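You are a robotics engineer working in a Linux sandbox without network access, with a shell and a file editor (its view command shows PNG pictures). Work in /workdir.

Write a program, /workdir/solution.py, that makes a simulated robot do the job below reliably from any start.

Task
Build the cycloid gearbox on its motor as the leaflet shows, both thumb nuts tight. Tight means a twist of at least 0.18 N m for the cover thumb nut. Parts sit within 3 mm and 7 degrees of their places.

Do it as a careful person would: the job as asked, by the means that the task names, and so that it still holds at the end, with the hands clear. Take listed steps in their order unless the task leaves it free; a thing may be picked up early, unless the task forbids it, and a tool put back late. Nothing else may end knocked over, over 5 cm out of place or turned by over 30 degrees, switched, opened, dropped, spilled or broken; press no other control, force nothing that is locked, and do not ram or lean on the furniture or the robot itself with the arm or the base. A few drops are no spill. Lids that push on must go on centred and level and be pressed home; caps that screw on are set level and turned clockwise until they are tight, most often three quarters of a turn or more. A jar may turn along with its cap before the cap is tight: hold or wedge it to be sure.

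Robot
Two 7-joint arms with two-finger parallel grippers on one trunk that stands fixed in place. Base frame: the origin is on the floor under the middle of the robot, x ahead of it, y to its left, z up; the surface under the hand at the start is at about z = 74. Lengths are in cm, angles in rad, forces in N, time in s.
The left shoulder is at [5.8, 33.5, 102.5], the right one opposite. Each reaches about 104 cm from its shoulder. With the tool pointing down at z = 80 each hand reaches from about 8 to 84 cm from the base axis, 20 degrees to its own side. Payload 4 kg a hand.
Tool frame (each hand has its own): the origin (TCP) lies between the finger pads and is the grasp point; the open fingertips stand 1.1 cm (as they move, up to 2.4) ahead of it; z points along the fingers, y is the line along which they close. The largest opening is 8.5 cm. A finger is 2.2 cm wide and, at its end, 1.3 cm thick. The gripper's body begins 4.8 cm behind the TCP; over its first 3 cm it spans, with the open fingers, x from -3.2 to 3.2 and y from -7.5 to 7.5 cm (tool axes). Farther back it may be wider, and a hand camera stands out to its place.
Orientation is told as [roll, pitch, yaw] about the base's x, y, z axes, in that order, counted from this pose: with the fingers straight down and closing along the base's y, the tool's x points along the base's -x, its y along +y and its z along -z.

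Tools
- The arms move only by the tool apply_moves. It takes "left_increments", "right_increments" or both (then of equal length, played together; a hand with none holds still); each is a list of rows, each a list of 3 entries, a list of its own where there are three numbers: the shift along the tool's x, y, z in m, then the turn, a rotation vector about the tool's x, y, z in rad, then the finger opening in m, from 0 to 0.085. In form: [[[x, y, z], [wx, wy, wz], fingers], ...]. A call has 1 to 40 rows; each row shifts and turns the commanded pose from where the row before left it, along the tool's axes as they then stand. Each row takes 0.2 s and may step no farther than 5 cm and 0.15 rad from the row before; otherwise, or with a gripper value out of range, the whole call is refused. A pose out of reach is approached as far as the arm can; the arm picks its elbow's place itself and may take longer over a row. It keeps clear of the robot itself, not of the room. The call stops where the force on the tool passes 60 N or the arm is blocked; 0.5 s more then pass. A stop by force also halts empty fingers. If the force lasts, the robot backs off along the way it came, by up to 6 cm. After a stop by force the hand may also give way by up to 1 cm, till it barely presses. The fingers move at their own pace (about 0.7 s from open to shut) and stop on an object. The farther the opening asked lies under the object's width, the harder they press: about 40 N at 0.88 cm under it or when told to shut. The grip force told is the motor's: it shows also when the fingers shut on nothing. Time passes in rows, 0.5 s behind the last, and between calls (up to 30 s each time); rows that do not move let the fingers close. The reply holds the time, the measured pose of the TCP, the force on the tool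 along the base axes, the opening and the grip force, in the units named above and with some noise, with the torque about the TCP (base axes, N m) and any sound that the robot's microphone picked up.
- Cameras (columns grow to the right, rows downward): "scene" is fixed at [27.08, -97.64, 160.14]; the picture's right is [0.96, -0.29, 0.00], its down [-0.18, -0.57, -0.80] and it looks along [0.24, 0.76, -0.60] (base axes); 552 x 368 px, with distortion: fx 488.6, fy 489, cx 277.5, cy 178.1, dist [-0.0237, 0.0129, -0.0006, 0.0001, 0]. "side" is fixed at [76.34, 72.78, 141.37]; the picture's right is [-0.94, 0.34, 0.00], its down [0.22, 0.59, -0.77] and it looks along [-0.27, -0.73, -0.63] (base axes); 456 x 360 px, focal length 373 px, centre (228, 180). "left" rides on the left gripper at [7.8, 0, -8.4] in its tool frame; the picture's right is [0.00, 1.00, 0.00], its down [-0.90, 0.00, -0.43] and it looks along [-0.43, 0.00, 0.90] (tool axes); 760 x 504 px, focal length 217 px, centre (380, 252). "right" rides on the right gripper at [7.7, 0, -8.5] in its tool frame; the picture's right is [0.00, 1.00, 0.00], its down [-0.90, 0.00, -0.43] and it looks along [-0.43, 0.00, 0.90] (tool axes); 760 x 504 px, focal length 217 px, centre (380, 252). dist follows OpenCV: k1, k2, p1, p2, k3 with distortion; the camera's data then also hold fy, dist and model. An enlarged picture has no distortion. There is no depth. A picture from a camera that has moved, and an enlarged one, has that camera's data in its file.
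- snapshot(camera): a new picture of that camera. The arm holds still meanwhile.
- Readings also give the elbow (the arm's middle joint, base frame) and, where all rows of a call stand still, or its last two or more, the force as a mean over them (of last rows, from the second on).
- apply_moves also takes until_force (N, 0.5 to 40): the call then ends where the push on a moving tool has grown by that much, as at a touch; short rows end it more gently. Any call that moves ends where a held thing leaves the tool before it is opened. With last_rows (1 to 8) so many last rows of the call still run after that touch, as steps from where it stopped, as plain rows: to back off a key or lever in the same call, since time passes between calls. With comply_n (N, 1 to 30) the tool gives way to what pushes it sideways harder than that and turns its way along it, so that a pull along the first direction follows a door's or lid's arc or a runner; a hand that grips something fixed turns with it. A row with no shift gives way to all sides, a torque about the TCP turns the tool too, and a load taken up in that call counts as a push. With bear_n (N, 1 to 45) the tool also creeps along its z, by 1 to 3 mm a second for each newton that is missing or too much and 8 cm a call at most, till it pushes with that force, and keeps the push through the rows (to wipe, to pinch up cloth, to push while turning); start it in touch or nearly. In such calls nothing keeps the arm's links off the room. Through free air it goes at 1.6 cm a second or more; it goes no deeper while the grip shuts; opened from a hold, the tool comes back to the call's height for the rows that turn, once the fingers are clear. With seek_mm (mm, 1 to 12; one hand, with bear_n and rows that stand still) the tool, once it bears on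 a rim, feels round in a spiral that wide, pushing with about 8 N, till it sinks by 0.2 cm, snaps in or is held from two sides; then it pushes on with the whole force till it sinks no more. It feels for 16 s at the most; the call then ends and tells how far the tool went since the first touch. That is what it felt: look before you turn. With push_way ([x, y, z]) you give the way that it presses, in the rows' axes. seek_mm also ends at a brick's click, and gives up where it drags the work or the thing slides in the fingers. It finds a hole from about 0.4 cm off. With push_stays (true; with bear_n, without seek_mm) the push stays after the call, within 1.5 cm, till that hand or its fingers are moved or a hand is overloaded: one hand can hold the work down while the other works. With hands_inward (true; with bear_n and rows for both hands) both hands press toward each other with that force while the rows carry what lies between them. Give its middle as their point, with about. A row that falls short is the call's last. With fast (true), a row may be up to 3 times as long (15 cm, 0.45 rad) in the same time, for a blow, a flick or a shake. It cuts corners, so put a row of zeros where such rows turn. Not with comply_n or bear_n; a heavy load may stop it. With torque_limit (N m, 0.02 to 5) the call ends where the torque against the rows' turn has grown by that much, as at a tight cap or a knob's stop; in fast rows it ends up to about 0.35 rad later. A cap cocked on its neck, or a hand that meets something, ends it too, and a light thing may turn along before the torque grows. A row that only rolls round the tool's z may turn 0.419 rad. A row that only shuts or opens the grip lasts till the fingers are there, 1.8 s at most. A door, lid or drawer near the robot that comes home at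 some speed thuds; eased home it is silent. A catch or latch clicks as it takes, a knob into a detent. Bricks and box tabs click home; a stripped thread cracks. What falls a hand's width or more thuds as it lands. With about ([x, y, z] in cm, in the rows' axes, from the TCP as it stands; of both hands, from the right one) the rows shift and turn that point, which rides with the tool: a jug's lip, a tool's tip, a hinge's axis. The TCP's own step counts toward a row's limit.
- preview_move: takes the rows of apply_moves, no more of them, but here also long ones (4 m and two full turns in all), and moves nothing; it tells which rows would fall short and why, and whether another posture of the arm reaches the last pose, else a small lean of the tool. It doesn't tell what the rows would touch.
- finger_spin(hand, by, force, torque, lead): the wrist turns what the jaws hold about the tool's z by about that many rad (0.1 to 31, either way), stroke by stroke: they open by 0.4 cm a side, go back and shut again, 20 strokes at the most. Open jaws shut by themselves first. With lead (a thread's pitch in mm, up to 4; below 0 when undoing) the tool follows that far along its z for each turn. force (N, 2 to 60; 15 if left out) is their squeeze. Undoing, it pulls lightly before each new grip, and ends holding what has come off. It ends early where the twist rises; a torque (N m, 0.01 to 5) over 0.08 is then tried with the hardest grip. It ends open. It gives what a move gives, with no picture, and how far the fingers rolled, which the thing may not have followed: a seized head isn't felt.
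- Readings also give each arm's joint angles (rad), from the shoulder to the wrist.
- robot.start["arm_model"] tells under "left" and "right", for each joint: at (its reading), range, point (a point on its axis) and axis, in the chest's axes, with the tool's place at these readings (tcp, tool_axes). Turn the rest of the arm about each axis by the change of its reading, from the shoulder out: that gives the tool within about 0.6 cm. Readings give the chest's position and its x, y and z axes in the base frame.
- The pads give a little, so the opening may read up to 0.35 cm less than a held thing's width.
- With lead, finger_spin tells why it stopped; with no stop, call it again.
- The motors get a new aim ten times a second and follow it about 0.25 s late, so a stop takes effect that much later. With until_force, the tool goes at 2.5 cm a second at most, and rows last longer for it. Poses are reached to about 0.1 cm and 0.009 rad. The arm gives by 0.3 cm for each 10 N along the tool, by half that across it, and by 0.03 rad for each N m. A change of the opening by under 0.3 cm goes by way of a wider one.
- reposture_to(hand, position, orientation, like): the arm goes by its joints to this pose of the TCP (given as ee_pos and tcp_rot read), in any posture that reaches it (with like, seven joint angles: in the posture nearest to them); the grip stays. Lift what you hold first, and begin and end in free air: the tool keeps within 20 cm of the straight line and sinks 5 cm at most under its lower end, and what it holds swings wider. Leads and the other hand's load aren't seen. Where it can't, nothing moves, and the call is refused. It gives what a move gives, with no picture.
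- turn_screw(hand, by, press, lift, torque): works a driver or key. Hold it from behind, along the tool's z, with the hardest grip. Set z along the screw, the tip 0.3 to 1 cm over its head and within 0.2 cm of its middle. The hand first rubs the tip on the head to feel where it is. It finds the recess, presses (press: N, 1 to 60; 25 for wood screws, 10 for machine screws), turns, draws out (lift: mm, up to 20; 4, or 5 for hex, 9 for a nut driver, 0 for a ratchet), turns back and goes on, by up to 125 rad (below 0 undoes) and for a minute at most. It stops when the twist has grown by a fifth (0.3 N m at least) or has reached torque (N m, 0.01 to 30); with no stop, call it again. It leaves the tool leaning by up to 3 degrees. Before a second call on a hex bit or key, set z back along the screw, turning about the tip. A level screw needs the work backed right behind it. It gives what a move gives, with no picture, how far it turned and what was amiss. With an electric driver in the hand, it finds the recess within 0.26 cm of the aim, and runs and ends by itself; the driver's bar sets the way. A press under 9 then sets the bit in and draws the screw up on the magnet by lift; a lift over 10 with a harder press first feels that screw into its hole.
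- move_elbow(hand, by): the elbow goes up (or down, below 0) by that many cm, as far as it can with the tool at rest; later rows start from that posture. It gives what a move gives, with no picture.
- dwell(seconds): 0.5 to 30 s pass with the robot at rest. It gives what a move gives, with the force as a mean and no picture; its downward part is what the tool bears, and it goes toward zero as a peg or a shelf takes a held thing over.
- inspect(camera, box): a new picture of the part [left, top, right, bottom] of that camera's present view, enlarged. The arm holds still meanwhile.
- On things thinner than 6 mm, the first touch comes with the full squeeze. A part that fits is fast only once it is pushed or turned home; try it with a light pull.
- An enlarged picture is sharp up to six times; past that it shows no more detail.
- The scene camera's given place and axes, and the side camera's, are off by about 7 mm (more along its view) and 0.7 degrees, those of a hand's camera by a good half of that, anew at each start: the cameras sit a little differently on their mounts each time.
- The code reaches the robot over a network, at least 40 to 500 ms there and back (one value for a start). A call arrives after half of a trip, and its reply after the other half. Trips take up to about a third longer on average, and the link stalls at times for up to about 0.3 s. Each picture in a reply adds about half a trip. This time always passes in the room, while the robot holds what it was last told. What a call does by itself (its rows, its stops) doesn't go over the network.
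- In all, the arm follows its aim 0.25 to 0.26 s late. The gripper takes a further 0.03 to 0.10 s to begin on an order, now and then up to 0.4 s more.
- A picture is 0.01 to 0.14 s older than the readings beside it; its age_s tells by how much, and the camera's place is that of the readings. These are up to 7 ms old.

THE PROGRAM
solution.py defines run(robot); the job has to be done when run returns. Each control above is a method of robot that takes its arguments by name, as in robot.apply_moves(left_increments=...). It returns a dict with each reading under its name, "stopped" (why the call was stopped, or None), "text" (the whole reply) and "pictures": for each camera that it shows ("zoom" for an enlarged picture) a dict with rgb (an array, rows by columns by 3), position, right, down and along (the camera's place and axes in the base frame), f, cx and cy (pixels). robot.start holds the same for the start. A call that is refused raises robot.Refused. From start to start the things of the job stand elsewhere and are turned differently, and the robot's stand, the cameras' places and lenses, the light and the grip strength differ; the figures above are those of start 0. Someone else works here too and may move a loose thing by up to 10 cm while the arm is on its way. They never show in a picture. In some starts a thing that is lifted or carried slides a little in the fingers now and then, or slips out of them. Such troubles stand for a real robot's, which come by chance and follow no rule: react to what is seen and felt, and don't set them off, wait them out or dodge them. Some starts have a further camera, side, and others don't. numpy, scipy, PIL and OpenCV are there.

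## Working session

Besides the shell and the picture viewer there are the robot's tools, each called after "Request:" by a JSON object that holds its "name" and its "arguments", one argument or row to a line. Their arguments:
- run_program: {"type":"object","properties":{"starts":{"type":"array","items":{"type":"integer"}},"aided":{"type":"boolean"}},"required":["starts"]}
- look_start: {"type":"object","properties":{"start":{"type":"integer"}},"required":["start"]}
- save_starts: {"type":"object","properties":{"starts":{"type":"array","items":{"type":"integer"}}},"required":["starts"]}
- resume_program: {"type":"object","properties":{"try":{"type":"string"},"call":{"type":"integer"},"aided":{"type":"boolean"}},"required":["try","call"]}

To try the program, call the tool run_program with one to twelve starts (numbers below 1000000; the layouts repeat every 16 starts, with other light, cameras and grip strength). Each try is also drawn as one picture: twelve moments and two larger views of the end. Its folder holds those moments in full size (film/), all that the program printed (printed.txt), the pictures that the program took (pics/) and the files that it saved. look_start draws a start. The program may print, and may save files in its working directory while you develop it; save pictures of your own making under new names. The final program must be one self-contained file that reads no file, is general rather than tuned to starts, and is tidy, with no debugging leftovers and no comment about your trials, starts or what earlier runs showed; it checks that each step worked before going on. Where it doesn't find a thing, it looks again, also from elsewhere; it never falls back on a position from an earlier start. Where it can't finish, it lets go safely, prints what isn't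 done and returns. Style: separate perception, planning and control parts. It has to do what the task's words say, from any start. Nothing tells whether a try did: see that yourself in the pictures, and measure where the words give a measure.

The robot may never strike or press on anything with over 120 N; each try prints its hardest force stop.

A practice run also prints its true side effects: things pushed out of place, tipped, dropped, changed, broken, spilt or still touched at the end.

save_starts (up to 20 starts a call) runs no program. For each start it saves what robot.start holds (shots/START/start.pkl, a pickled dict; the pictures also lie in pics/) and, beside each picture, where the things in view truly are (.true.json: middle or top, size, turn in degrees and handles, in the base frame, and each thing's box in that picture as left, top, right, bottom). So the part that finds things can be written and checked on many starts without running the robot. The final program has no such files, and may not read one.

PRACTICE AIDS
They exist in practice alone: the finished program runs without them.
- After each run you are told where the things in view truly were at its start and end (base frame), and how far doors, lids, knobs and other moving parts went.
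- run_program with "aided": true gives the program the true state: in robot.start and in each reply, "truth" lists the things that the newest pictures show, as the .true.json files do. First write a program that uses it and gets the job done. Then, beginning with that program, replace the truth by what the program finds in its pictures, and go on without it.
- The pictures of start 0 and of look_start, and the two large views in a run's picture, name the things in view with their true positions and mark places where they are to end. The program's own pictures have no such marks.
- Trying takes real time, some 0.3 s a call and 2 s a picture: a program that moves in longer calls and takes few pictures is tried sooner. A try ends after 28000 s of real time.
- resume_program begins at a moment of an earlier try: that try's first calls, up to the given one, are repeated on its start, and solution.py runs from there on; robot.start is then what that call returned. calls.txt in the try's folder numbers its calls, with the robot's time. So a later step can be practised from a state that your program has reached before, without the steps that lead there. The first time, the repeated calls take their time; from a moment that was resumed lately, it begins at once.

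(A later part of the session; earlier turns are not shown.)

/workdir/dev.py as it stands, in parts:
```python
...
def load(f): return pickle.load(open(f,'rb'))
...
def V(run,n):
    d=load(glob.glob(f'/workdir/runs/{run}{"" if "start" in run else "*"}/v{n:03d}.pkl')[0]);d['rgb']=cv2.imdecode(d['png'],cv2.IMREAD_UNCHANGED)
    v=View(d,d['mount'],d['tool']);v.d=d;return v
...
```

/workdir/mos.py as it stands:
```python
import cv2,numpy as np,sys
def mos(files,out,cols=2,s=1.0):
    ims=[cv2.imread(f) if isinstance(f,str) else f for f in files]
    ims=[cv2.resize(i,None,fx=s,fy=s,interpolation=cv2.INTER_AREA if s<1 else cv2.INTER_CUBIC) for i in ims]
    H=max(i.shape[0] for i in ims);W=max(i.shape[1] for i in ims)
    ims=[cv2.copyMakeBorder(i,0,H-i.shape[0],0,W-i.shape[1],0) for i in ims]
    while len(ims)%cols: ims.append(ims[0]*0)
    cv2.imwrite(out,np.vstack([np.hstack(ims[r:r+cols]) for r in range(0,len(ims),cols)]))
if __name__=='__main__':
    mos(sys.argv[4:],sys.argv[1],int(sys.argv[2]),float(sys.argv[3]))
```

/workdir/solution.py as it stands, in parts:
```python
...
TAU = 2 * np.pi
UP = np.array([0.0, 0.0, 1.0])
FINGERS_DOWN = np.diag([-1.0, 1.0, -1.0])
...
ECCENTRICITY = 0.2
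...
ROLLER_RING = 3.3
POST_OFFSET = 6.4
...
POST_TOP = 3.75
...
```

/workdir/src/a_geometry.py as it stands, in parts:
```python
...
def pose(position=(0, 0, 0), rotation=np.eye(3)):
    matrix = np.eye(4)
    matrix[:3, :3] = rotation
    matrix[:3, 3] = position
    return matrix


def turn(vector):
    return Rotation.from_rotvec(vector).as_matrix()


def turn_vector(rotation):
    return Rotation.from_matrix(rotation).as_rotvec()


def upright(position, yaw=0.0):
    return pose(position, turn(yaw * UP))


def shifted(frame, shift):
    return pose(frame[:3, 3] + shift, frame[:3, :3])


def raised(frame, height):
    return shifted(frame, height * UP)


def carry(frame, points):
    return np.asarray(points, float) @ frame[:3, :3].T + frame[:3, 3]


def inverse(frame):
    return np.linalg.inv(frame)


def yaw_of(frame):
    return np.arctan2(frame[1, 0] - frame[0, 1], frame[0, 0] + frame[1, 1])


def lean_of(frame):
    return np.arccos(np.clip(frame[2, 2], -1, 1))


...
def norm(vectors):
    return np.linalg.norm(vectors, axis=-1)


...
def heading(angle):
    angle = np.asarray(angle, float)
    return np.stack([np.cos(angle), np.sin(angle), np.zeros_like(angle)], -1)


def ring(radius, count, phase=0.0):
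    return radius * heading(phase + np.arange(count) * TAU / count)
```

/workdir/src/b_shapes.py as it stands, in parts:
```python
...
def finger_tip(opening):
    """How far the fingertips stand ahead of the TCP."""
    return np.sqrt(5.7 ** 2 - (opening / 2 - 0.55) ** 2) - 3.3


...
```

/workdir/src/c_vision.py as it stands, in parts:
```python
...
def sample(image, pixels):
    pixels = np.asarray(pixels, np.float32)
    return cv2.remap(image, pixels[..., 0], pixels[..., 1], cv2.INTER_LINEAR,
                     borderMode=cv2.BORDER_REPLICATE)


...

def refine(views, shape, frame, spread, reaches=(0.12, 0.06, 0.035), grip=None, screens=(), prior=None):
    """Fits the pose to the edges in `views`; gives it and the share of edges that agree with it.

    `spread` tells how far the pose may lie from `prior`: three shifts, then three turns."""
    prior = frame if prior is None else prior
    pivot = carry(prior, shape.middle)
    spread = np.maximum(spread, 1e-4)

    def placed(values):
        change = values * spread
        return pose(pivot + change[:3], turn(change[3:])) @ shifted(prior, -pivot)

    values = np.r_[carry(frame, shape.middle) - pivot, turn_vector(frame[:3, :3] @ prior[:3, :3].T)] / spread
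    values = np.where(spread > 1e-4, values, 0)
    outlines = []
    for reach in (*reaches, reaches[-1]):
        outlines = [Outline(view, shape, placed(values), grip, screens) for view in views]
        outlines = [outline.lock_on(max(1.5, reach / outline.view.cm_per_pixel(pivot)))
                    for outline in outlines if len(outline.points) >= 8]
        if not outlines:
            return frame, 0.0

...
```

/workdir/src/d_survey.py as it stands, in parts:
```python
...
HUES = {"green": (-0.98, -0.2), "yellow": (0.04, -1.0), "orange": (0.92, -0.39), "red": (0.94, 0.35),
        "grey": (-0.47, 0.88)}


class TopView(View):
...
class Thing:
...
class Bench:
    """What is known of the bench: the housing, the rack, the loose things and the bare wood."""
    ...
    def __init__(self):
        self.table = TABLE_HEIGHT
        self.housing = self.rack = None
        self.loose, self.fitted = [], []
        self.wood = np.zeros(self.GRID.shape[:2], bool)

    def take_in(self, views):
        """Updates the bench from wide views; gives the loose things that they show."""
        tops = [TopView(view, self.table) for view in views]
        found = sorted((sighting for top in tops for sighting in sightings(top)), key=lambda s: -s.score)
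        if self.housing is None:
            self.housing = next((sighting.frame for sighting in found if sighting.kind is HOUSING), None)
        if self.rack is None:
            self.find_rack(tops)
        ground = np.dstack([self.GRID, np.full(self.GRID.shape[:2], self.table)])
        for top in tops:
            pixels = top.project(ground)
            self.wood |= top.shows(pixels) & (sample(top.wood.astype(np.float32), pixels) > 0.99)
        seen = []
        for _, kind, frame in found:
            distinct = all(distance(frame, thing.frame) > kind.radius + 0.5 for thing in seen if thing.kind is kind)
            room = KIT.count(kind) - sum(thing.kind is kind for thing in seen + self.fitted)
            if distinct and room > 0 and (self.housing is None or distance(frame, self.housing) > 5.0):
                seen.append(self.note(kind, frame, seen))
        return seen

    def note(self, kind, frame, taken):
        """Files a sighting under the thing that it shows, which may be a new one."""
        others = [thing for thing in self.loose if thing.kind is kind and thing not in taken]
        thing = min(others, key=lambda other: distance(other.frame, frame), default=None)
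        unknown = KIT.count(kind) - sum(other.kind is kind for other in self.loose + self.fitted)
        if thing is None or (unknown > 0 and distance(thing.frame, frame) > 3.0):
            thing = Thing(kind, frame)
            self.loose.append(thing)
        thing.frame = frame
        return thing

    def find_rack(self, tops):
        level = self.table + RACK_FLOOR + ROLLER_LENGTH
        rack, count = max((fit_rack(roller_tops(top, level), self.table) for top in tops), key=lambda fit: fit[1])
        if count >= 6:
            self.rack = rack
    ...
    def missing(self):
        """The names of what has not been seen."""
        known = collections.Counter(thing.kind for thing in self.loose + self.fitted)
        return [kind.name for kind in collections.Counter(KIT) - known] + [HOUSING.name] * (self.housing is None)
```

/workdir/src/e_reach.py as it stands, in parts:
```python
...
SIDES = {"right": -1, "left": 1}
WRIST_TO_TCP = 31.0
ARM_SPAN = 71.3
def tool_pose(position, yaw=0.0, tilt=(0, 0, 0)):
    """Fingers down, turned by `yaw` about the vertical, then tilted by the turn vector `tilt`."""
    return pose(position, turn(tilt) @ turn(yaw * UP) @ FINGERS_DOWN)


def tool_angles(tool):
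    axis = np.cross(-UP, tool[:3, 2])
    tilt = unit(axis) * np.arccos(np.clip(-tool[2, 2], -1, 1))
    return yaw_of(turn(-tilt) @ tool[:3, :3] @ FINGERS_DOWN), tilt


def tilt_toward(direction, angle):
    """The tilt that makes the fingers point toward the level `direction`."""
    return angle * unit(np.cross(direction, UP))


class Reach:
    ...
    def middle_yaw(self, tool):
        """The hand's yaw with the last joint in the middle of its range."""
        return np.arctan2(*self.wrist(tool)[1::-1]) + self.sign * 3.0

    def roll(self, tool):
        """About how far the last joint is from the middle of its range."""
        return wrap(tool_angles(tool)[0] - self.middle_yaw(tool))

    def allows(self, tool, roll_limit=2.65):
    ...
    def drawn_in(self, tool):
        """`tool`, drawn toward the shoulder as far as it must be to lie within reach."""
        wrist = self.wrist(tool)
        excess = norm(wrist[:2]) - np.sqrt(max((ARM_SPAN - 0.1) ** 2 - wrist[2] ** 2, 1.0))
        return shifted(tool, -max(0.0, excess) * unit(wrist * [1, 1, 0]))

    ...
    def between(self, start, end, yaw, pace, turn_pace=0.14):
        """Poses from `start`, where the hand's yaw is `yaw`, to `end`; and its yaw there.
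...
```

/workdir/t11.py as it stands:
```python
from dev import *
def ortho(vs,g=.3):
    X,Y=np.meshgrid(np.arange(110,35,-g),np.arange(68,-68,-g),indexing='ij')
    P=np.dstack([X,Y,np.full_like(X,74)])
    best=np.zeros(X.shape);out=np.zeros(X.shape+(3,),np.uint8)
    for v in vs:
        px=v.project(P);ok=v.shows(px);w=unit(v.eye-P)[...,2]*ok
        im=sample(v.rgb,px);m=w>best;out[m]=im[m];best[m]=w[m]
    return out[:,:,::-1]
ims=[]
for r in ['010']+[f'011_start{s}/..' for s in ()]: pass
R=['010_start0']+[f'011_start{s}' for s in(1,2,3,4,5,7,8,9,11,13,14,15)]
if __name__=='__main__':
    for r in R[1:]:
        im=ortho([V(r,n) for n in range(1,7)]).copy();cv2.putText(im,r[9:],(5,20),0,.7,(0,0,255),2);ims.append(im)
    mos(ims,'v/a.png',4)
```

```bash
cd /workdir && python3 - <<'E'
s=open('src/c_vision.py').read()
s=s.replace('''grip=None, screens=(), prior=None):''','''grip=None, screens=(), prior=None,
           axes=np.eye(3)):''')
s=s.replace('''`spread` tells how far the pose may lie from `prior`: three shifts, then three turns."""''','''`spread` tells how far the pose may lie from `prior`: three shifts, then three turns, along `axes`."""''')
s=s.replace('''pose(pivot + change[:3], turn(change[3:]))''','''pose(pivot + axes @ change[:3], turn(axes @ change[3:]))''')
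s=s.replace('''    values = np.r_[carry(frame, shape.middle) - pivot, turn_vector(frame[:3, :3] @ prior[:3, :3].T)] / spread
    values = np.where(spread > 1e-4, values, 0)''','''    offsets = np.array([carry(frame, shape.middle) - pivot, turn_vector(frame[:3, :3] @ prior[:3, :3].T)])
    values = np.where(spread > 1e-4, (offsets @ axes).ravel() / spread, 0)''')
open('src/c_vision.py','w').write(s)
s=open('src/d_survey.py').read()
s=s.replace('''        self.wood = np.zeros(self.GRID.shape[:2], bool)
''','''        self.wood = np.zeros(self.GRID.shape[:2], bool)
        self.clutter = np.zeros(self.GRID.shape[:2], np.float32)
        self.margin = np.zeros(self.GRID.shape[:2], np.float32)
''')
s=s.replace('''                seen.append(self.note(kind, frame, seen))
        return seen
''','''                seen.append(self.note(kind, frame, seen))
        self.map_surroundings()
        return seen

    def map_surroundings(self):
        """Works out `margin`, the way to the nearest edge of the wood, and `clutter`, the height that
        foreign things on the bench are taken to have."""
        for thing in self.loose + [Thing(HOUSING, self.housing)] * (self.housing is not None):
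            self.wood |= norm(self.GRID - thing.frame[:2, 3]) < thing.kind.radius + 1.0
        _, labels, boxes, _ = cv2.connectedComponentsWithStats((~self.wood).astype(np.uint8), connectivity=4)
        foreign = ~self.wood & (boxes[:, 2:4].max(1) * self.CELL > 12)[labels]
        bare = cv2.morphologyEx((~foreign).astype(np.uint8), cv2.MORPH_OPEN, np.ones((9, 9)))
        self.margin = self.CELL * cv2.distanceTransform(bare, cv2.DIST_L2, 5)
        if bare.any():
            bench = cv2.fillConvexPoly(np.zeros_like(bare), cv2.convexHull(cv2.findNonZero(bare)), 1)
            depth = self.CELL * cv2.distanceTransform(1 - bare, cv2.DIST_L2, 5)
            self.clutter = CLUTTER_SLOPE * np.maximum(depth - self.CELL, 0) * bench
''')
s=s.replace('''        "grey": (-0.47, 0.88)}
''','''        "grey": (-0.47, 0.88)}
CLUTTER_SLOPE = 3.5
''')
open('src/d_survey.py','w').write(s)
E
cat > src/f_plan.py <<'E'
@functools.lru_cache(64)
def gripper_points(opening):
    """Points on the faces of the gripper that can meet something below it, in the tool's frame."""
    half, tip = opening / 2, finger_tip(opening)
    boxes = [(-1.1, 1.1, half, half + 0.7, tip, 0.6, 0.25), (-1.1, 1.1, half, half + 1.3, tip - 0.6, 3.1, 0.3),
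             (-2.0, 2.0, half, half + 3.2, tip - 3.7, 2.0, 0.8), (-1.5, 1.5, 3.0, 7.6, -3.3, 5.7, 0.8),
             (-3.2, 3.2, 0.0, 4.0, -4.8, 5.0, 1.4), (-5.7, -3.0, 0.0, 2.5, -8.3, 3.7, 1.4),
             (4.0, 9.9, 0.0, 2.0, -8.0, 3.5, 1.4), (-4.7, 7.6, 0.0, 4.7, -14.0, 8.0, 3.0)]
    points = []
    for x0, x1, y0, y1, front, depth, spacing in boxes:
        xs, ys = (np.linspace(a, b, int(np.ceil((b - a) / spacing)) + 1) for a, b in ((x0, x1), (y0, y1)))
        points += [(x, y, front) for x in xs for y in ys if spacing > 0.5 or x in (x0, x1) or y in (y0, y1)]
        points += [(x, y, front - depth * part) for x in (x0, x1) for y in (y0, y1) for part in (0.5, 1)]
    return np.vstack([points, np.array(points) * [1, -1, 1]])


def body_points(kind):
    return np.vstack([ring(radius, 16) + [x, 0, z] for x, radius, low, high in kind.body for z in (low, high)])


class Room:
    """The things that a hand must keep clear of, as upright blocks with rounded corners."""

    def __init__(self, bench, without=None):
        self.bench, blocks = bench, []
        things = [thing for thing in bench.loose if thing is not without]
        things += [Thing(thing.kind, bench.housing @ thing.frame) for thing in bench.fitted if thing is not without]
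        if bench.housing is not None:
            things.append(Thing(HOUSING, bench.housing))
            blocks.append((*bench.housing[:2, 3], yaw_of(bench.housing), 8.6, 6.1, 0, bench.table + 1.2))
        if bench.rack is not None:
            blocks.append((*bench.rack[:2, 3], yaw_of(bench.rack), 8.6, 4.6, 0, bench.table + 1.7))
        for thing in things:
            for x, radius, low, high in thing.kind.body:
                ends = carry(thing.frame, [[x, 0, low], [x, 0, high]])
                run = (ends[1] - ends[0])[:2] / 2
                top = ends[:, 2].max() + radius * np.sin(lean_of(thing.frame))
                blocks.append((*ends[:, :2].mean(0), np.arctan2(run[1], run[0]), norm(run), 0, radius, top))
        self.blocks = np.reshape(blocks, (-1, 7))

    def gaps(self, points):
        """How far each point is from the nearest block."""
        low, high = points.reshape(-1, 3).min(0), points.reshape(-1, 3).max(0)
        gaps = np.full(points.shape[:-1], 8.0)
        for x, y, yaw, length, width, radius, top in self.blocks:
            if norm(np.maximum(np.maximum(low[:2] - [x, y], [x, y] - high[:2]), 0)) < length + width + radius + 8:
                local = np.abs((points[..., :2] - [x, y]) @ turn(yaw * UP)[:2, :2]) - [length, width]
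                beside = norm(np.maximum(local, 0)) + np.minimum(local.max(-1), 0) - radius
                above = points[..., 2] - top
                gaps = np.minimum(gaps, np.where((beside > 0) & (above > 0), np.hypot(beside, above),
                                                 np.maximum(beside, above)))
        return gaps

    def clearance(self, tools, points):
        """The least gap that `points` of the tool's frame keep, for each of `tools`."""
        world = np.array([carry(tool, points) for tool in tools])
        cells = (world[..., 1::-1] - Bench.GRID[0, 0, ::-1]) / Bench.CELL
        clutter = sample(self.bench.clutter, cells)
        over = np.where(clutter > 0.5, (world[..., 2] - self.bench.table - clutter) / CLUTTER_SLOPE, 8.0)
        return np.minimum(self.gaps(world), over).min(1)


def route(hand, room, goal, points):
    """Way points to `goal`: up, across and down, no higher than it takes to clear everything."""
    def lifted(tool, level):
        rise = level - carry(tool, points)[:, 2].min()
        return hand.reach.drawn_in(raised(tool, rise)) if rise > 0.01 else tool

    def keeps(start, end, gap):
        yaw = hand.reach.middle_yaw(start) + hand.reach.roll(start)
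        return room.clearance([start] + hand.reach.between(start, end, yaw, 1.5)[0], points).min() > gap

    leaving, arriving = np.minimum(room.clearance([hand.aim, goal], points), 0.5) - 0.15
    for level in room.bench.table + np.array([2.5, 4.5, 7.5, 10.5, 12.5, 14.5, 17.0, 22.0]):
        up, over = lifted(hand.aim, level), lifted(goal, level)
        if keeps(up, over, 1.2) and keeps(hand.aim, up, leaving) and keeps(over, goal, arriving):
            return [up, up] * (up is not hand.aim) + [over, over] * (over is not goal) + [goal]
    return None


def grasp_pose(thing, yaw, tilt):
    """The tool's pose on a standing thing; `tilt` swings the fingers about the line of their closing."""
    kind = thing.kind
    tool = tool_pose((0, 0, 0), yaw, tilt_toward(heading(yaw), tilt))
    toward_low_corner = -0.5 * np.clip(tilt / 0.3, -1, 1)
    on_axis = np.array([-toward_low_corner, 0, finger_tip(kind.width)])
    height = kind.tip + (1.1 - abs(toward_low_corner)) * abs(np.sin(tilt))
    point = thing.frame[:3, 3] + height * UP
    if kind in (ORANGE_DISC, BLUE_DISC):
        lobe = np.cos(7 * (yaw + np.pi / 2 - yaw_of(thing.frame))) * (1 if kind is ORANGE_DISC else -1)
        point = point + 0.15 * lobe * heading(yaw + np.pi / 2)
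    return shifted(tool, point - carry(tool, on_axis))


def grasp_yaws(thing):
    """A disc is taken between a lobe and the valley opposite; everything else is round where it is held."""
    if thing.kind in (ORANGE_DISC, BLUE_DISC):
        return yaw_of(thing.frame) + np.pi / 2 + np.arange(14) * TAU / 14
    return np.arange(36) * TAU / 36


def open_for(kind):
    return kind.width + 1.2


def release_for(kind):
    return kind.width + 0.5


def merits(hand, room, tools, opening, least, rise):
    """How good each of `tools` is to come down to from `rise` above; minus infinity where it can't be done."""
    result = np.full(len(tools), -np.inf)
    usable = [k for k, tool in enumerate(tools) if hand.reach.allows(tool) and hand.reach.allows(raised(tool, rise))]
    if usable:
        gaps = room.clearance([tools[k] for k in usable], gripper_points(opening))
        rolls = np.abs([hand.reach.roll(tools[k]) for k in usable])
        result[usable] = np.where(gaps > least, np.sqrt(np.clip(gaps, 0, 1.5)) - 0.02 * rolls ** 2, -np.inf)
    return result


Step = collections.namedtuple("Step", "kind seat lead_in")
Plan = collections.namedtuple("Plan", "merit hand grasp spot")


def seats(step, housing):
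    """All poses that the step's part may end in."""
    period = step.kind.period or TAU / 48
    return [housing @ step.seat @ upright((0, 0, 0), yaw) for yaw in np.arange(0, TAU - 1e-6, period)]


def best_seat(hand, room, step, hold):
    """The merit and the pose of the seat that suits `hold`, the tool's pose in the part's frame."""
    options = seats(step, room.bench.housing)
    values = merits(hand, room, [seat @ hold for seat in options], release_for(step.kind), 0.0, step.lead_in + 3)
    return values.max(), options[values.argmax()]


def direct_plans(hand, room, thing, step):
    """Ways to take `thing` with the fingers straight down and to put it in."""
    tools = [grasp_pose(thing, yaw, 0.0) for yaw in grasp_yaws(thing)]
    plans, seating = [], None
    for tool, merit in zip(tools, merits(hand, room, tools, open_for(thing.kind), 0.15, 4.0)):
        if np.isfinite(merit):
            if seating is None or thing.kind.period:
                seating = best_seat(hand, room, step, inverse(thing.frame) @ tool)[0]
            plans.append(Plan(merit + seating, hand, tool, None))
    return [plan for plan in plans if np.isfinite(plan.merit)]


def free_spots(room, kind, fitters, origin):
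    """Places on the bare wood where one of `fitters` can take a part from straight above; best first."""
    bench = room.bench
    spots = np.dstack([Bench.GRID, np.full(bench.margin.shape, bench.table)])[::3, ::3].reshape(-1, 3)
    space = np.minimum(bench.margin[::3, ::3].ravel() - 1.0, 12)
    span = np.min([norm((spots - hand.reach.shoulder)[:, :2]) for hand in fitters], 0)
    keep = (space > kind.radius + 2) & (span < ARM_SPAN - 4)
    if not keep.any():
        return []
    spots, space = spots[keep], space[keep]
    gaps = np.min([room.gaps(spots + offset) for offset in ring(kind.radius, 12)], 0)
    merit = np.minimum(np.minimum(gaps, space - kind.radius), 5.0) - 0.03 * norm(spots - origin)
    return [spots[k] for k in np.argsort(-merit) if gaps[k] > 1.5]


def best_spot(hand, room, kind, hold, spots):
    """The first of `spots` where the hand can set down a part that it has by `hold`, as a pose."""
    for spot in spots:
        if norm((spot - hand.reach.shoulder)[:2]) < ARM_SPAN + WRIST_TO_TCP * np.sin(lean_of(hold @ pose(
                rotation=FINGERS_DOWN))):
            frames = [upright(spot, yaw) for yaw in np.arange(24) * TAU / 24]
            values = merits(hand, room, [frame @ hold for frame in frames], open_for(kind), 0.8, 4.0)
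            if np.isfinite(values.max()):
                return frames[values.argmax()]
    return None


def relay_plans(hand, room, thing, spots):
    """Ways to bring `thing` to one of `spots`, with the fingers tilted no more than it takes."""
    plans = []
    for tilt in np.arange(0, 0.65, 0.1):
        tools = [grasp_pose(thing, yaw, sign * tilt) for yaw in grasp_yaws(thing) for sign in (1, -1)]
        values = merits(hand, room, tools, open_for(thing.kind), 0.15, 4.0)
        if np.isfinite(values.max()):
            tool = tools[values.argmax()]
            spot = best_spot(hand, room, thing.kind, inverse(thing.frame) @ tool, spots)
            if spot is not None:
                plans.append(Plan(values.max() - 1.5 * tilt, hand, tool, spot))
        if len(plans) > 1:
            break
    return plans


def make_plan(hands, bench, thing, step, near=None):
    """The best way to get `thing` in, or else nearer; one that the hand `near` is ready for is preferred."""
    def worth(plan):
        if plan.hand is not near:
            return plan.merit - 0.3 * (plan.hand.housing is None) - 0.5 * (near is not None)
        return plan.merit - 0.5 * min(norm(turn_vector(plan.grasp[:3, :3] @ near.aim[:3, :3].T)), 0.5)

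    room = Room(bench, thing)
    plans = [plan for hand in hands for plan in direct_plans(hand, room, thing, step)]
    if not plans:
        over = tool_pose(bench.housing[:3, 3] + 12 * UP, np.pi)
        spots = free_spots(room, thing.kind, [hand for hand in hands if hand.reach.allows(over)] or hands,
                           thing.frame[:3, 3])
        plans = [plan for hand in hands for plan in relay_plans(hand, room, thing, spots)]
    return max(plans, key=worth, default=None)


E
cat > t16.py <<'E'
from dev import *
from t11 import R
import time
class FH(Hand):
    def __init__(s,st,side):
        class Rb: start=st
        super().__init__(Rb,side);s.aim=tool_pose([36,42*SIDES[side],108],np.pi)
def dump(b): return dict(b.__dict__,loose=[(t.kind.name,t.frame) for t in b.loose],fitted=[(t.kind.name,t.frame) for t in b.fitted])
def undump(d):
    b=Bench();b.__dict__.update(d);K={k.name:k for k in KIT}
    b.loose=[Thing(K[n],f) for n,f in d['loose']];b.fitted=[Thing(K[n],f) for n,f in d['fitted']];return b
if __name__=='__main__':
    B={};ims=[]
    for r in R:
        s=int(r[9:]);t0=time.time();b=Bench();b.take_in([V(r,n) for n in range(1,7)]);B[s]=dump(b)
        print(s,b.missing(),round(time.time()-t0),flush=True)
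        im=np.dstack([np.clip(b.margin*20,0,255),b.wood*100,np.clip(b.clutter*10,0,255)]).astype(np.uint8)[::-1,::-1]
        ims.append(im)
    pickle.dump(B,open('benches.pkl','wb'));mos(ims[:12],'v/a.png',4,1.3)
E
timeout 550 python3 t16.py
```

```text
0 [] 13
1 [] 18
2 [] 17
3 [] 17
4 [] 16
5 [] 17
7 [] 24
8 [] 16
9 [] 12
11 [] 9
13 [] 14
14 [] 18
15 [] 13
```

View /workdir/v/a.png

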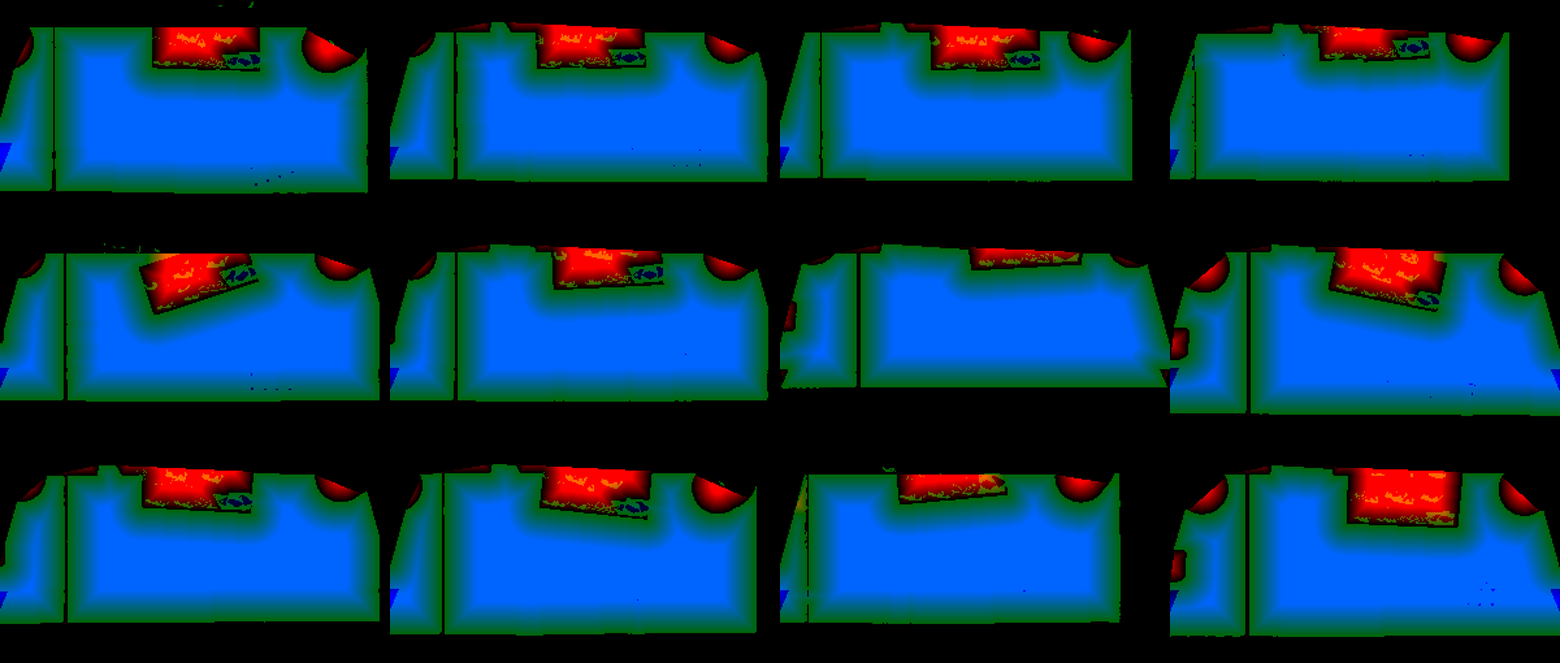

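```bash
cd /workdir && python3 - <<'E'
s=open('src/d_survey.py').read()
s=s.replace('''        self.margin = self.CELL * cv2''','''        _, labels, boxes, _ = cv2.connectedComponentsWithStats(bare, connectivity=4)
        bare[(boxes[:, 4] * self.CELL ** 2 < 300)[labels]] = 0
        self.margin = self.CELL * cv2''')
open('src/d_survey.py','w').write(s)
s=open('src/f_plan.py').read()
s=s.replace('''Plan = collections.namedtuple("Plan", "merit hand grasp spot")
''','''Plan = collections.namedtuple("Plan", "merit hand grasp spot")
ROLLER_SEATS = (ring(ROLLER_RING, 8) - 0.8 * UP)[[0, 4, 2, 6, 1, 5, 3, 7]]
STEPS = [Step(YELLOW_CAM, upright((ECCENTRICITY, 0, 0)), 3.0),
         Step(ORANGE_DISC, upright((ECCENTRICITY, 0, 0.15), np.pi), 1.05),
         Step(GREEN_CAM, upright((-ECCENTRICITY, 0, 1.2)), 1.8),
         Step(BLUE_DISC, upright((-ECCENTRICITY, 0, 1.35), np.pi), 1.05),
         *[Step(ROLLER, upright(seat), 3.15) for seat in ROLLER_SEATS],
         Step(FLANGE, upright((0, 0, 0.4), np.pi), 1.95),
         Step(BEARING, upright((0, 0, 3.05)), 3.15),
         Step(COVER, upright((0, 0, POST_TOP)), 1.6),
         *[Step(NUT, upright((x, 0, POST_TOP + 0.7)), 0.9) for x in (POST_OFFSET, -POST_OFFSET)]]
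''')
open('src/f_plan.py','w').write(s)
E
cat > t17.py <<'E'
from t16 import *
B=load('benches.pkl')
for s in map(int,sys.argv[1:]):
    b=undump(B[s]);b.map_surroundings();st=load(f'shots/{s}/start.pkl');H=[FH(st,x) for x in SIDES];line=f'{s}:';t0=time.time()
    for step in STEPS:
        th=[t for t in b.loose if t.kind is step.kind][0]
        for k in range(3):
            p=make_plan(H,b,th,step)
            if p is None: line+=f' {step.kind.name[:3]}:NONE';break
            if p.spot is None:
                hold=inverse(th.frame)@p.grasp;m,seat=best_seat(p.hand,Room(b,th),step,hold)
                g=Room(b,th).clearance([seat@hold],gripper_points(release_for(step.kind)))[0]
                g0=Room(b,th).clearance([p.grasp],gripper_points(open_for(step.kind)))[0]
                if step.kind is not ROLLER or s==0 or g0<.3: line+=f' {step.kind.name[:3]}:{p.hand.side[0]}({g0:.1f},{g:.2f})'
                break
            line+=f' [{p.hand.side[0]} t{norm(tool_angles(p.grasp)[1]):.1f} {p.spot[0,3]:.0f},{p.spot[1,3]:.0f}]';th.frame=p.spot
        b.loose.remove(th);b.fitted.append(Thing(step.kind,step.seat))
    print(line,round(time.time()-t0),flush=True)
E
timeout 550 python3 t17.py 0 1 2 3 4 5 7 8 9 11 13 14 15
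```

```text
0: [r t0.1 66,9] yel:l(3.6,0.38) ora:r(1.1,0.51) gre:r(3.8,0.43) blu:l(4.5,0.56) rol:r(1.6,0.15) rol:r(1.6,0.15) rol:r(1.6,0.15) rol:r(1.6,0.15) rol:r(1.6,0.15) rol:r(1.6,0.15) rol:r(2.2,0.15) rol:r(2.2,0.15) fla:l(8.0,0.88) bea:r(1.6,0.10) [r t0.1 72,-26] cov:r(7.7,0.98) thu:l(8.0,0.34) [l t0.3 72,22] [l t0.0 72,22] [l t0.0 72,22] 11
1: yel:r(2.6,0.38) [l t0.0 52,10] ora:r(2.5,0.51) [r t0.3 52,9] gre:r(3.9,0.38) [l t0.0 54,12] blu:r(3.6,0.56) [l t0.0 54,12] fla:r(5.9,0.85) bea:r(2.2,0.10) cov:r(8.0,0.98) [l t0.0 52,14] thu:r(8.0,0.34) [r t0.5 60,4] thu:r(1.6,0.34) 11
2: [l t0.2 72,44] yel:l(3.3,0.38) ora:l(6.7,0.51) gre:l(6.7,0.38) blu:r(3.5,0.56) [r t0.0 56,-27] [r t0.0 56,-27] [r t0.0 56,-27] [r t0.0 69,-39] [r t0.0 69,-39] [r t0.0 69,-39] fla:l(8.0,0.88) bea:l(6.3,0.10) [l t0.2 68,21] cov:l(7.3,0.98) thu:l(1.6,0.34) [l t0.2 70,15] [l t0.0 70,15] [l t0.0 70,15] 20
3: yel:l(8.0,0.38) [l t0.5 74,38] ora:l(3.1,0.51) gre:l(2.3,0.43) blu:r(1.6,0.56) [r t0.0 52,-8] [r t0.0 52,-8] [r t0.0 52,-8] [r t0.0 52,-8] fla:l(3.0,0.86) [r t0.2 56,20] bea:l(2.6,0.10) [r t0.3 62,24] cov:l(1.6,0.98) thu:l(4.0,0.34) thu:l(8.0,0.34) 15
4: [r t0.1 56,8] yel:r(2.7,0.38) ora:r(1.7,0.51) gre:r(1.7,0.43) [l t0.0 54,12] blu:r(4.2,0.56) fla:r(2.2,0.87) bea:r(1.6,0.10) [r t0.1 72,-36] cov:r(8.0,0.98) [l t0.0 57,9] thu:r(6.6,0.34) [l t0.0 60,6] thu:r(2.5,0.34) 11
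5: [l t0.2 52,-24] yel:r(3.3,0.38) ora:r(3.8,0.51) [l t0.1 56,10] gre:r(2.2,0.38) [l t0.0 54,12] blu:r(2.5,0.56) fla:r(1.7,0.86) [l t0.0 57,9] bea:r(6.2,0.10) [r t0.2 64,-57] cov:r(6.4,0.98) [l t0.0 52,14] thu:r(8.0,0.34) [l t0.1 60,6] thu:r(2.1,0.34) 12
7: [l t0.0 58,8] yel:r(4.5,0.38) [l t0.0 58,8] ora:r(2.4,0.51) gre:r(0.9,0.40) [l t0.5 58,8] blu:r(2.8,0.56) fla:r(4.0,0.84) [l t0.0 58,8] bea:r(3.1,0.10) [r t0.4 66,-63] cov:r(4.8,0.98) [l t0.0 63,2] thu:r(3.6,0.34) [l t0.0 60,6] thu:r(8.0,0.34) 11
8: yel:r(2.3,0.38) ora:r(2.6,0.51) gre:r(3.5,0.43) blu:r(0.7,0.56) [l t0.0 60,6] fla:r(5.4,0.83) [r t0.1 63,2] bea:r(4.9,0.10) cov:r(8.0,0.98) thu:r(6.5,0.34) thu:r(8.0,0.34) 10
9: yel:r(0.4,0.38) [l t0.0 54,12] ora:r(4.0,0.51) [r t0.2 72,-26] gre:r(2.7,0.42) blu:r(1.5,0.56) [r t0.1 60,6] fla:r(3.3,0.87) [l t0.3 60,6] bea:r(2.9,0.10) [r t0.2 70,-51] cov:r(6.3,0.98) [l t0.0 56,10] thu:r(8.0,0.34) [r t0.4 72,-26] thu:r(2.7,0.34) 13
11: yel:l(1.9,0.38) ora:l(5.7,0.51) gre:l(2.9,0.43) blu:l(8.0,0.56) fla:l(5.5,0.88) bea:r(1.0,0.11) cov:r(7.0,0.98) thu:l(8.0,0.34) [l t0.3 69,10] [l t0.0 69,10] [l t0.0 69,10] 10
13: yel:r(1.5,0.38) ora:l(3.2,0.51) [l t0.1 72,39] gre:l(4.1,0.43) blu:l(8.0,0.56) [r t0.0 54,-9] [r t0.0 54,-9] [r t0.0 54,-9] [r t0.0 54,-9] fla:l(8.0,0.88) bea:r(1.9,0.11) [r t0.2 56,21] cov:l(4.3,0.98) thu:l(4.4,0.34) [l t0.2 72,22] thu:l(5.4,0.34) 14
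14: [l t0.0 57,9] yel:r(3.6,0.38) [r t0.2 56,9] ora:r(3.2,0.51) gre:r(2.1,0.43) blu:r(2.5,0.56) [l t0.0 56,10] fla:r(6.9,0.83) bea:r(5.4,0.10) cov:r(2.1,0.98) thu:r(8.0,0.34) thu:r(2.0,0.34) 10
15: yel:l(3.8,0.38) ora:l(8.0,0.51) [l t0.2 72,22] gre:l(3.6,0.43) blu:r(2.9,0.56) [r t0.0 68,-28] [r t0.0 68,-28] [r t0.0 68,-28] [r t0.0 52,-12] fla:l(8.0,0.85) [l t0.1 72,22] bea:l(3.5,0.10) [r t0.1 72,-34] cov:r(7.3,0.98) thu:l(2.8,0.34) [r t0.2 72,-22] thu:r(3.7,0.34) 16
```

```bash
cd /workdir && python3 - <<'E'
s=open('src/f_plan.py').read()
a=s.index('def direct_plans');b=s.index('def free_spots')
s=s[:a]+'''def grasps(thing, tilt):
    return [grasp_pose(thing, yaw, sign * tilt) for sign in ((1, -1) if tilt else (1,)) for yaw in grasp_yaws(thing)]


def seating_tilt(hand, room, step):
    """The least tilt of the fingers with which the hand can put the step's part in."""
    seated = Thing(step.kind, room.bench.housing @ step.seat)
    for tilt in TILTS[:1 if step.kind is NUT else 4]:
        if np.isfinite(merits(hand, room, grasps(seated, tilt), release_for(step.kind), 0.0, step.lead_in + 3).max()):
            return tilt
    return np.inf


def direct_plans(hand, room, thing, step, tilt):
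    """Ways to take `thing` and to put it in with the same grip."""
    tools, plans, seatings = grasps(thing, tilt), [], {}
    for number, merit in enumerate(merits(hand, room, tools, open_for(thing.kind), 0.15, 4.0)):
        if np.isfinite(merit):
            alike = number if thing.kind.period else number // len(grasp_yaws(thing))
            if alike not in seatings:
                seatings[alike] = best_seat(hand, room, step, inverse(thing.frame) @ tools[number])[0]
            plans.append(Plan(merit + seatings[alike] - 1.5 * tilt, hand, tools[number], None))
    return [plan for plan in plans if np.isfinite(plan.merit)]


'''+s[b:]
s=s.replace('''    for tilt in np.arange(0, 0.65, 0.1):
        tools = [grasp_pose(thing, yaw, sign * tilt) for yaw in grasp_yaws(thing) for sign in (1, -1)]
''','''    for tilt in TILTS:
        tools = grasps(thing, tilt)
''')
s=s.replace('''Step = collections''','''TILTS = np.arange(7) * 0.1
Step = collections''')
a=s.index('    room = Room(bench, thing)\n    plans');
s=s[:a]+'''    room = Room(bench, thing)
    needs = {hand: seating_tilt(hand, room, step) for hand in hands}
    most = TILTS[3] if thing.kind is ROLLER else min(*needs.values(), TILTS[3])
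    fitters = [hand for hand in hands if needs[hand] <= most]
    plans = []
    for tilt in TILTS[TILTS <= most]:
        plans = plans or [plan for hand in fitters if needs[hand] <= tilt
                          for plan in direct_plans(hand, room, thing, step, tilt)]
    if fitters and not plans:
        spots = free_spots(room, thing.kind, fitters, thing.frame[:3, 3])
        plans = [plan for hand in hands for plan in relay_plans(hand, room, thing, spots)]
    return max(plans, key=worth, default=None)


def ordered_steps(hands, bench):
    """The leaflet's steps, with the rollers that are hardest to reach from the rack's side first."""
    shoulder = min((hand.reach.shoulder for hand in hands), key=lambda point: norm(point - bench.rack[:3, 3]))
    rollers = iter(sorted((step for step in STEPS if step.kind is ROLLER),
                          key=lambda step: -norm((bench.housing @ step.seat)[:3, 3] - shoulder)))
    return [next(rollers) if step.kind is ROLLER else step for step in STEPS]


'''
s=s.replace('''ROLLER_SEATS = (ring(ROLLER_RING, 8) - 0.8 * UP)[[0, 4, 2, 6, 1, 5, 3, 7]]
''','').replace('for seat in ROLLER_SEATS]','for seat in ring(ROLLER_RING, 8) - 0.8 * UP]')
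s=s.replace('5.0) - 0.03 * norm','4.0) - 0.05 * norm')
s=s.replace('''        if norm((spot - hand.reach.shoulder)[:2]) < ARM_SPAN + WRIST_TO_TCP * np.sin(lean_of(hold @ pose(
                rotation=FINGERS_DOWN))):''','''        if norm((spot - hand.reach.shoulder)[:2]) < ARM_SPAN + WRIST_TO_TCP * norm(hold[:2, 2]):''')
open('src/f_plan.py','w').write(s)
E
sed -i 's/for step in STEPS:/for step in ordered_steps(H,b):/; s/if step.kind is not ROLLER or s==0 or g0<.3: line+=f.*/line+=f" {step.kind.name[0]}:{p.hand.side[0]}"+(f"T{norm(hold[:2,2]):.1f}" if norm(hold[:2,2])>.01 else "")+(f"({g0:.1f},{g:.2f})" if g0<1 or g<.1 else "")/' t17.py; timeout 550 python3 t17.py 0 2 3 5 7 11 13 15
```

```text
0: [r t0.1 66,9] y:l o:r g:r b:l r:r r:r r:r r:r r:r r:r r:r r:r f:l b:r(1.6,0.10) [r t0.1 72,-26] c:r t:l [l t0.3 57,9] t:r 17
2: [l t0.2 72,44] y:l o:l g:l b:r r:rT0.1 r:rT0.1 r:r r:r r:r r:r r:r r:r f:l b:l(6.3,0.10) [l t0.2 68,20] c:l t:l [l t0.2 52,14] t:r 17
3: y:l [l t0.5 74,38] o:l g:l b:r r:l r:lT0.1 r:lT0.1 r:rT0.1 r:rT0.1 r:r r:r r:r f:l [r t0.2 52,-6] b:l(1.9,0.10) [r t0.3 62,24] c:l t:l t:l 17
5: [l t0.2 52,8] y:r o:r [l t0.1 56,10] g:r [l t0.0 54,12] b:r r:r r:r r:r r:r r:r r:r r:r r:r f:r [l t0.0 57,9] b:r(6.2,0.10) [r t0.2 57,9] c:r [l t0.0 52,14] t:r [l t0.1 60,6] t:r 21
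7: [l t0.0 57,10] y:r [l t0.0 58,8] o:r g:r(0.9,0.40) [l t0.5 58,8] b:r r:r r:r r:r r:r r:r r:r r:r r:r f:r [l t0.0 58,8] b:r(3.1,0.10) [r t0.4 66,-63] c:r [l t0.0 63,2] t:r [l t0.0 60,6] t:r 21
11: y:l o:l g:l b:l r:r r:r r:r r:r r:r r:r r:r r:r f:l b:r c:r t:l [l t0.3 57,9] t:r 18
13: y:r o:l [l t0.1 72,40] g:l b:l r:rT0.1 r:rT0.2 r:rT0.1 r:rT0.1 r:r r:r r:r r:r f:l b:r [r t0.2 72,-40] c:r t:l [l t0.2 72,22] t:l 20
15: y:l o:l [l t0.2 72,22] g:l b:r r:rT0.1 r:rT0.1 r:r r:r r:r r:r r:r r:r f:l [l t0.1 72,22] b:l(3.5,0.10) [r t0.1 72,-33] c:r t:l [r t0.2 70,-15] t:r 21
```

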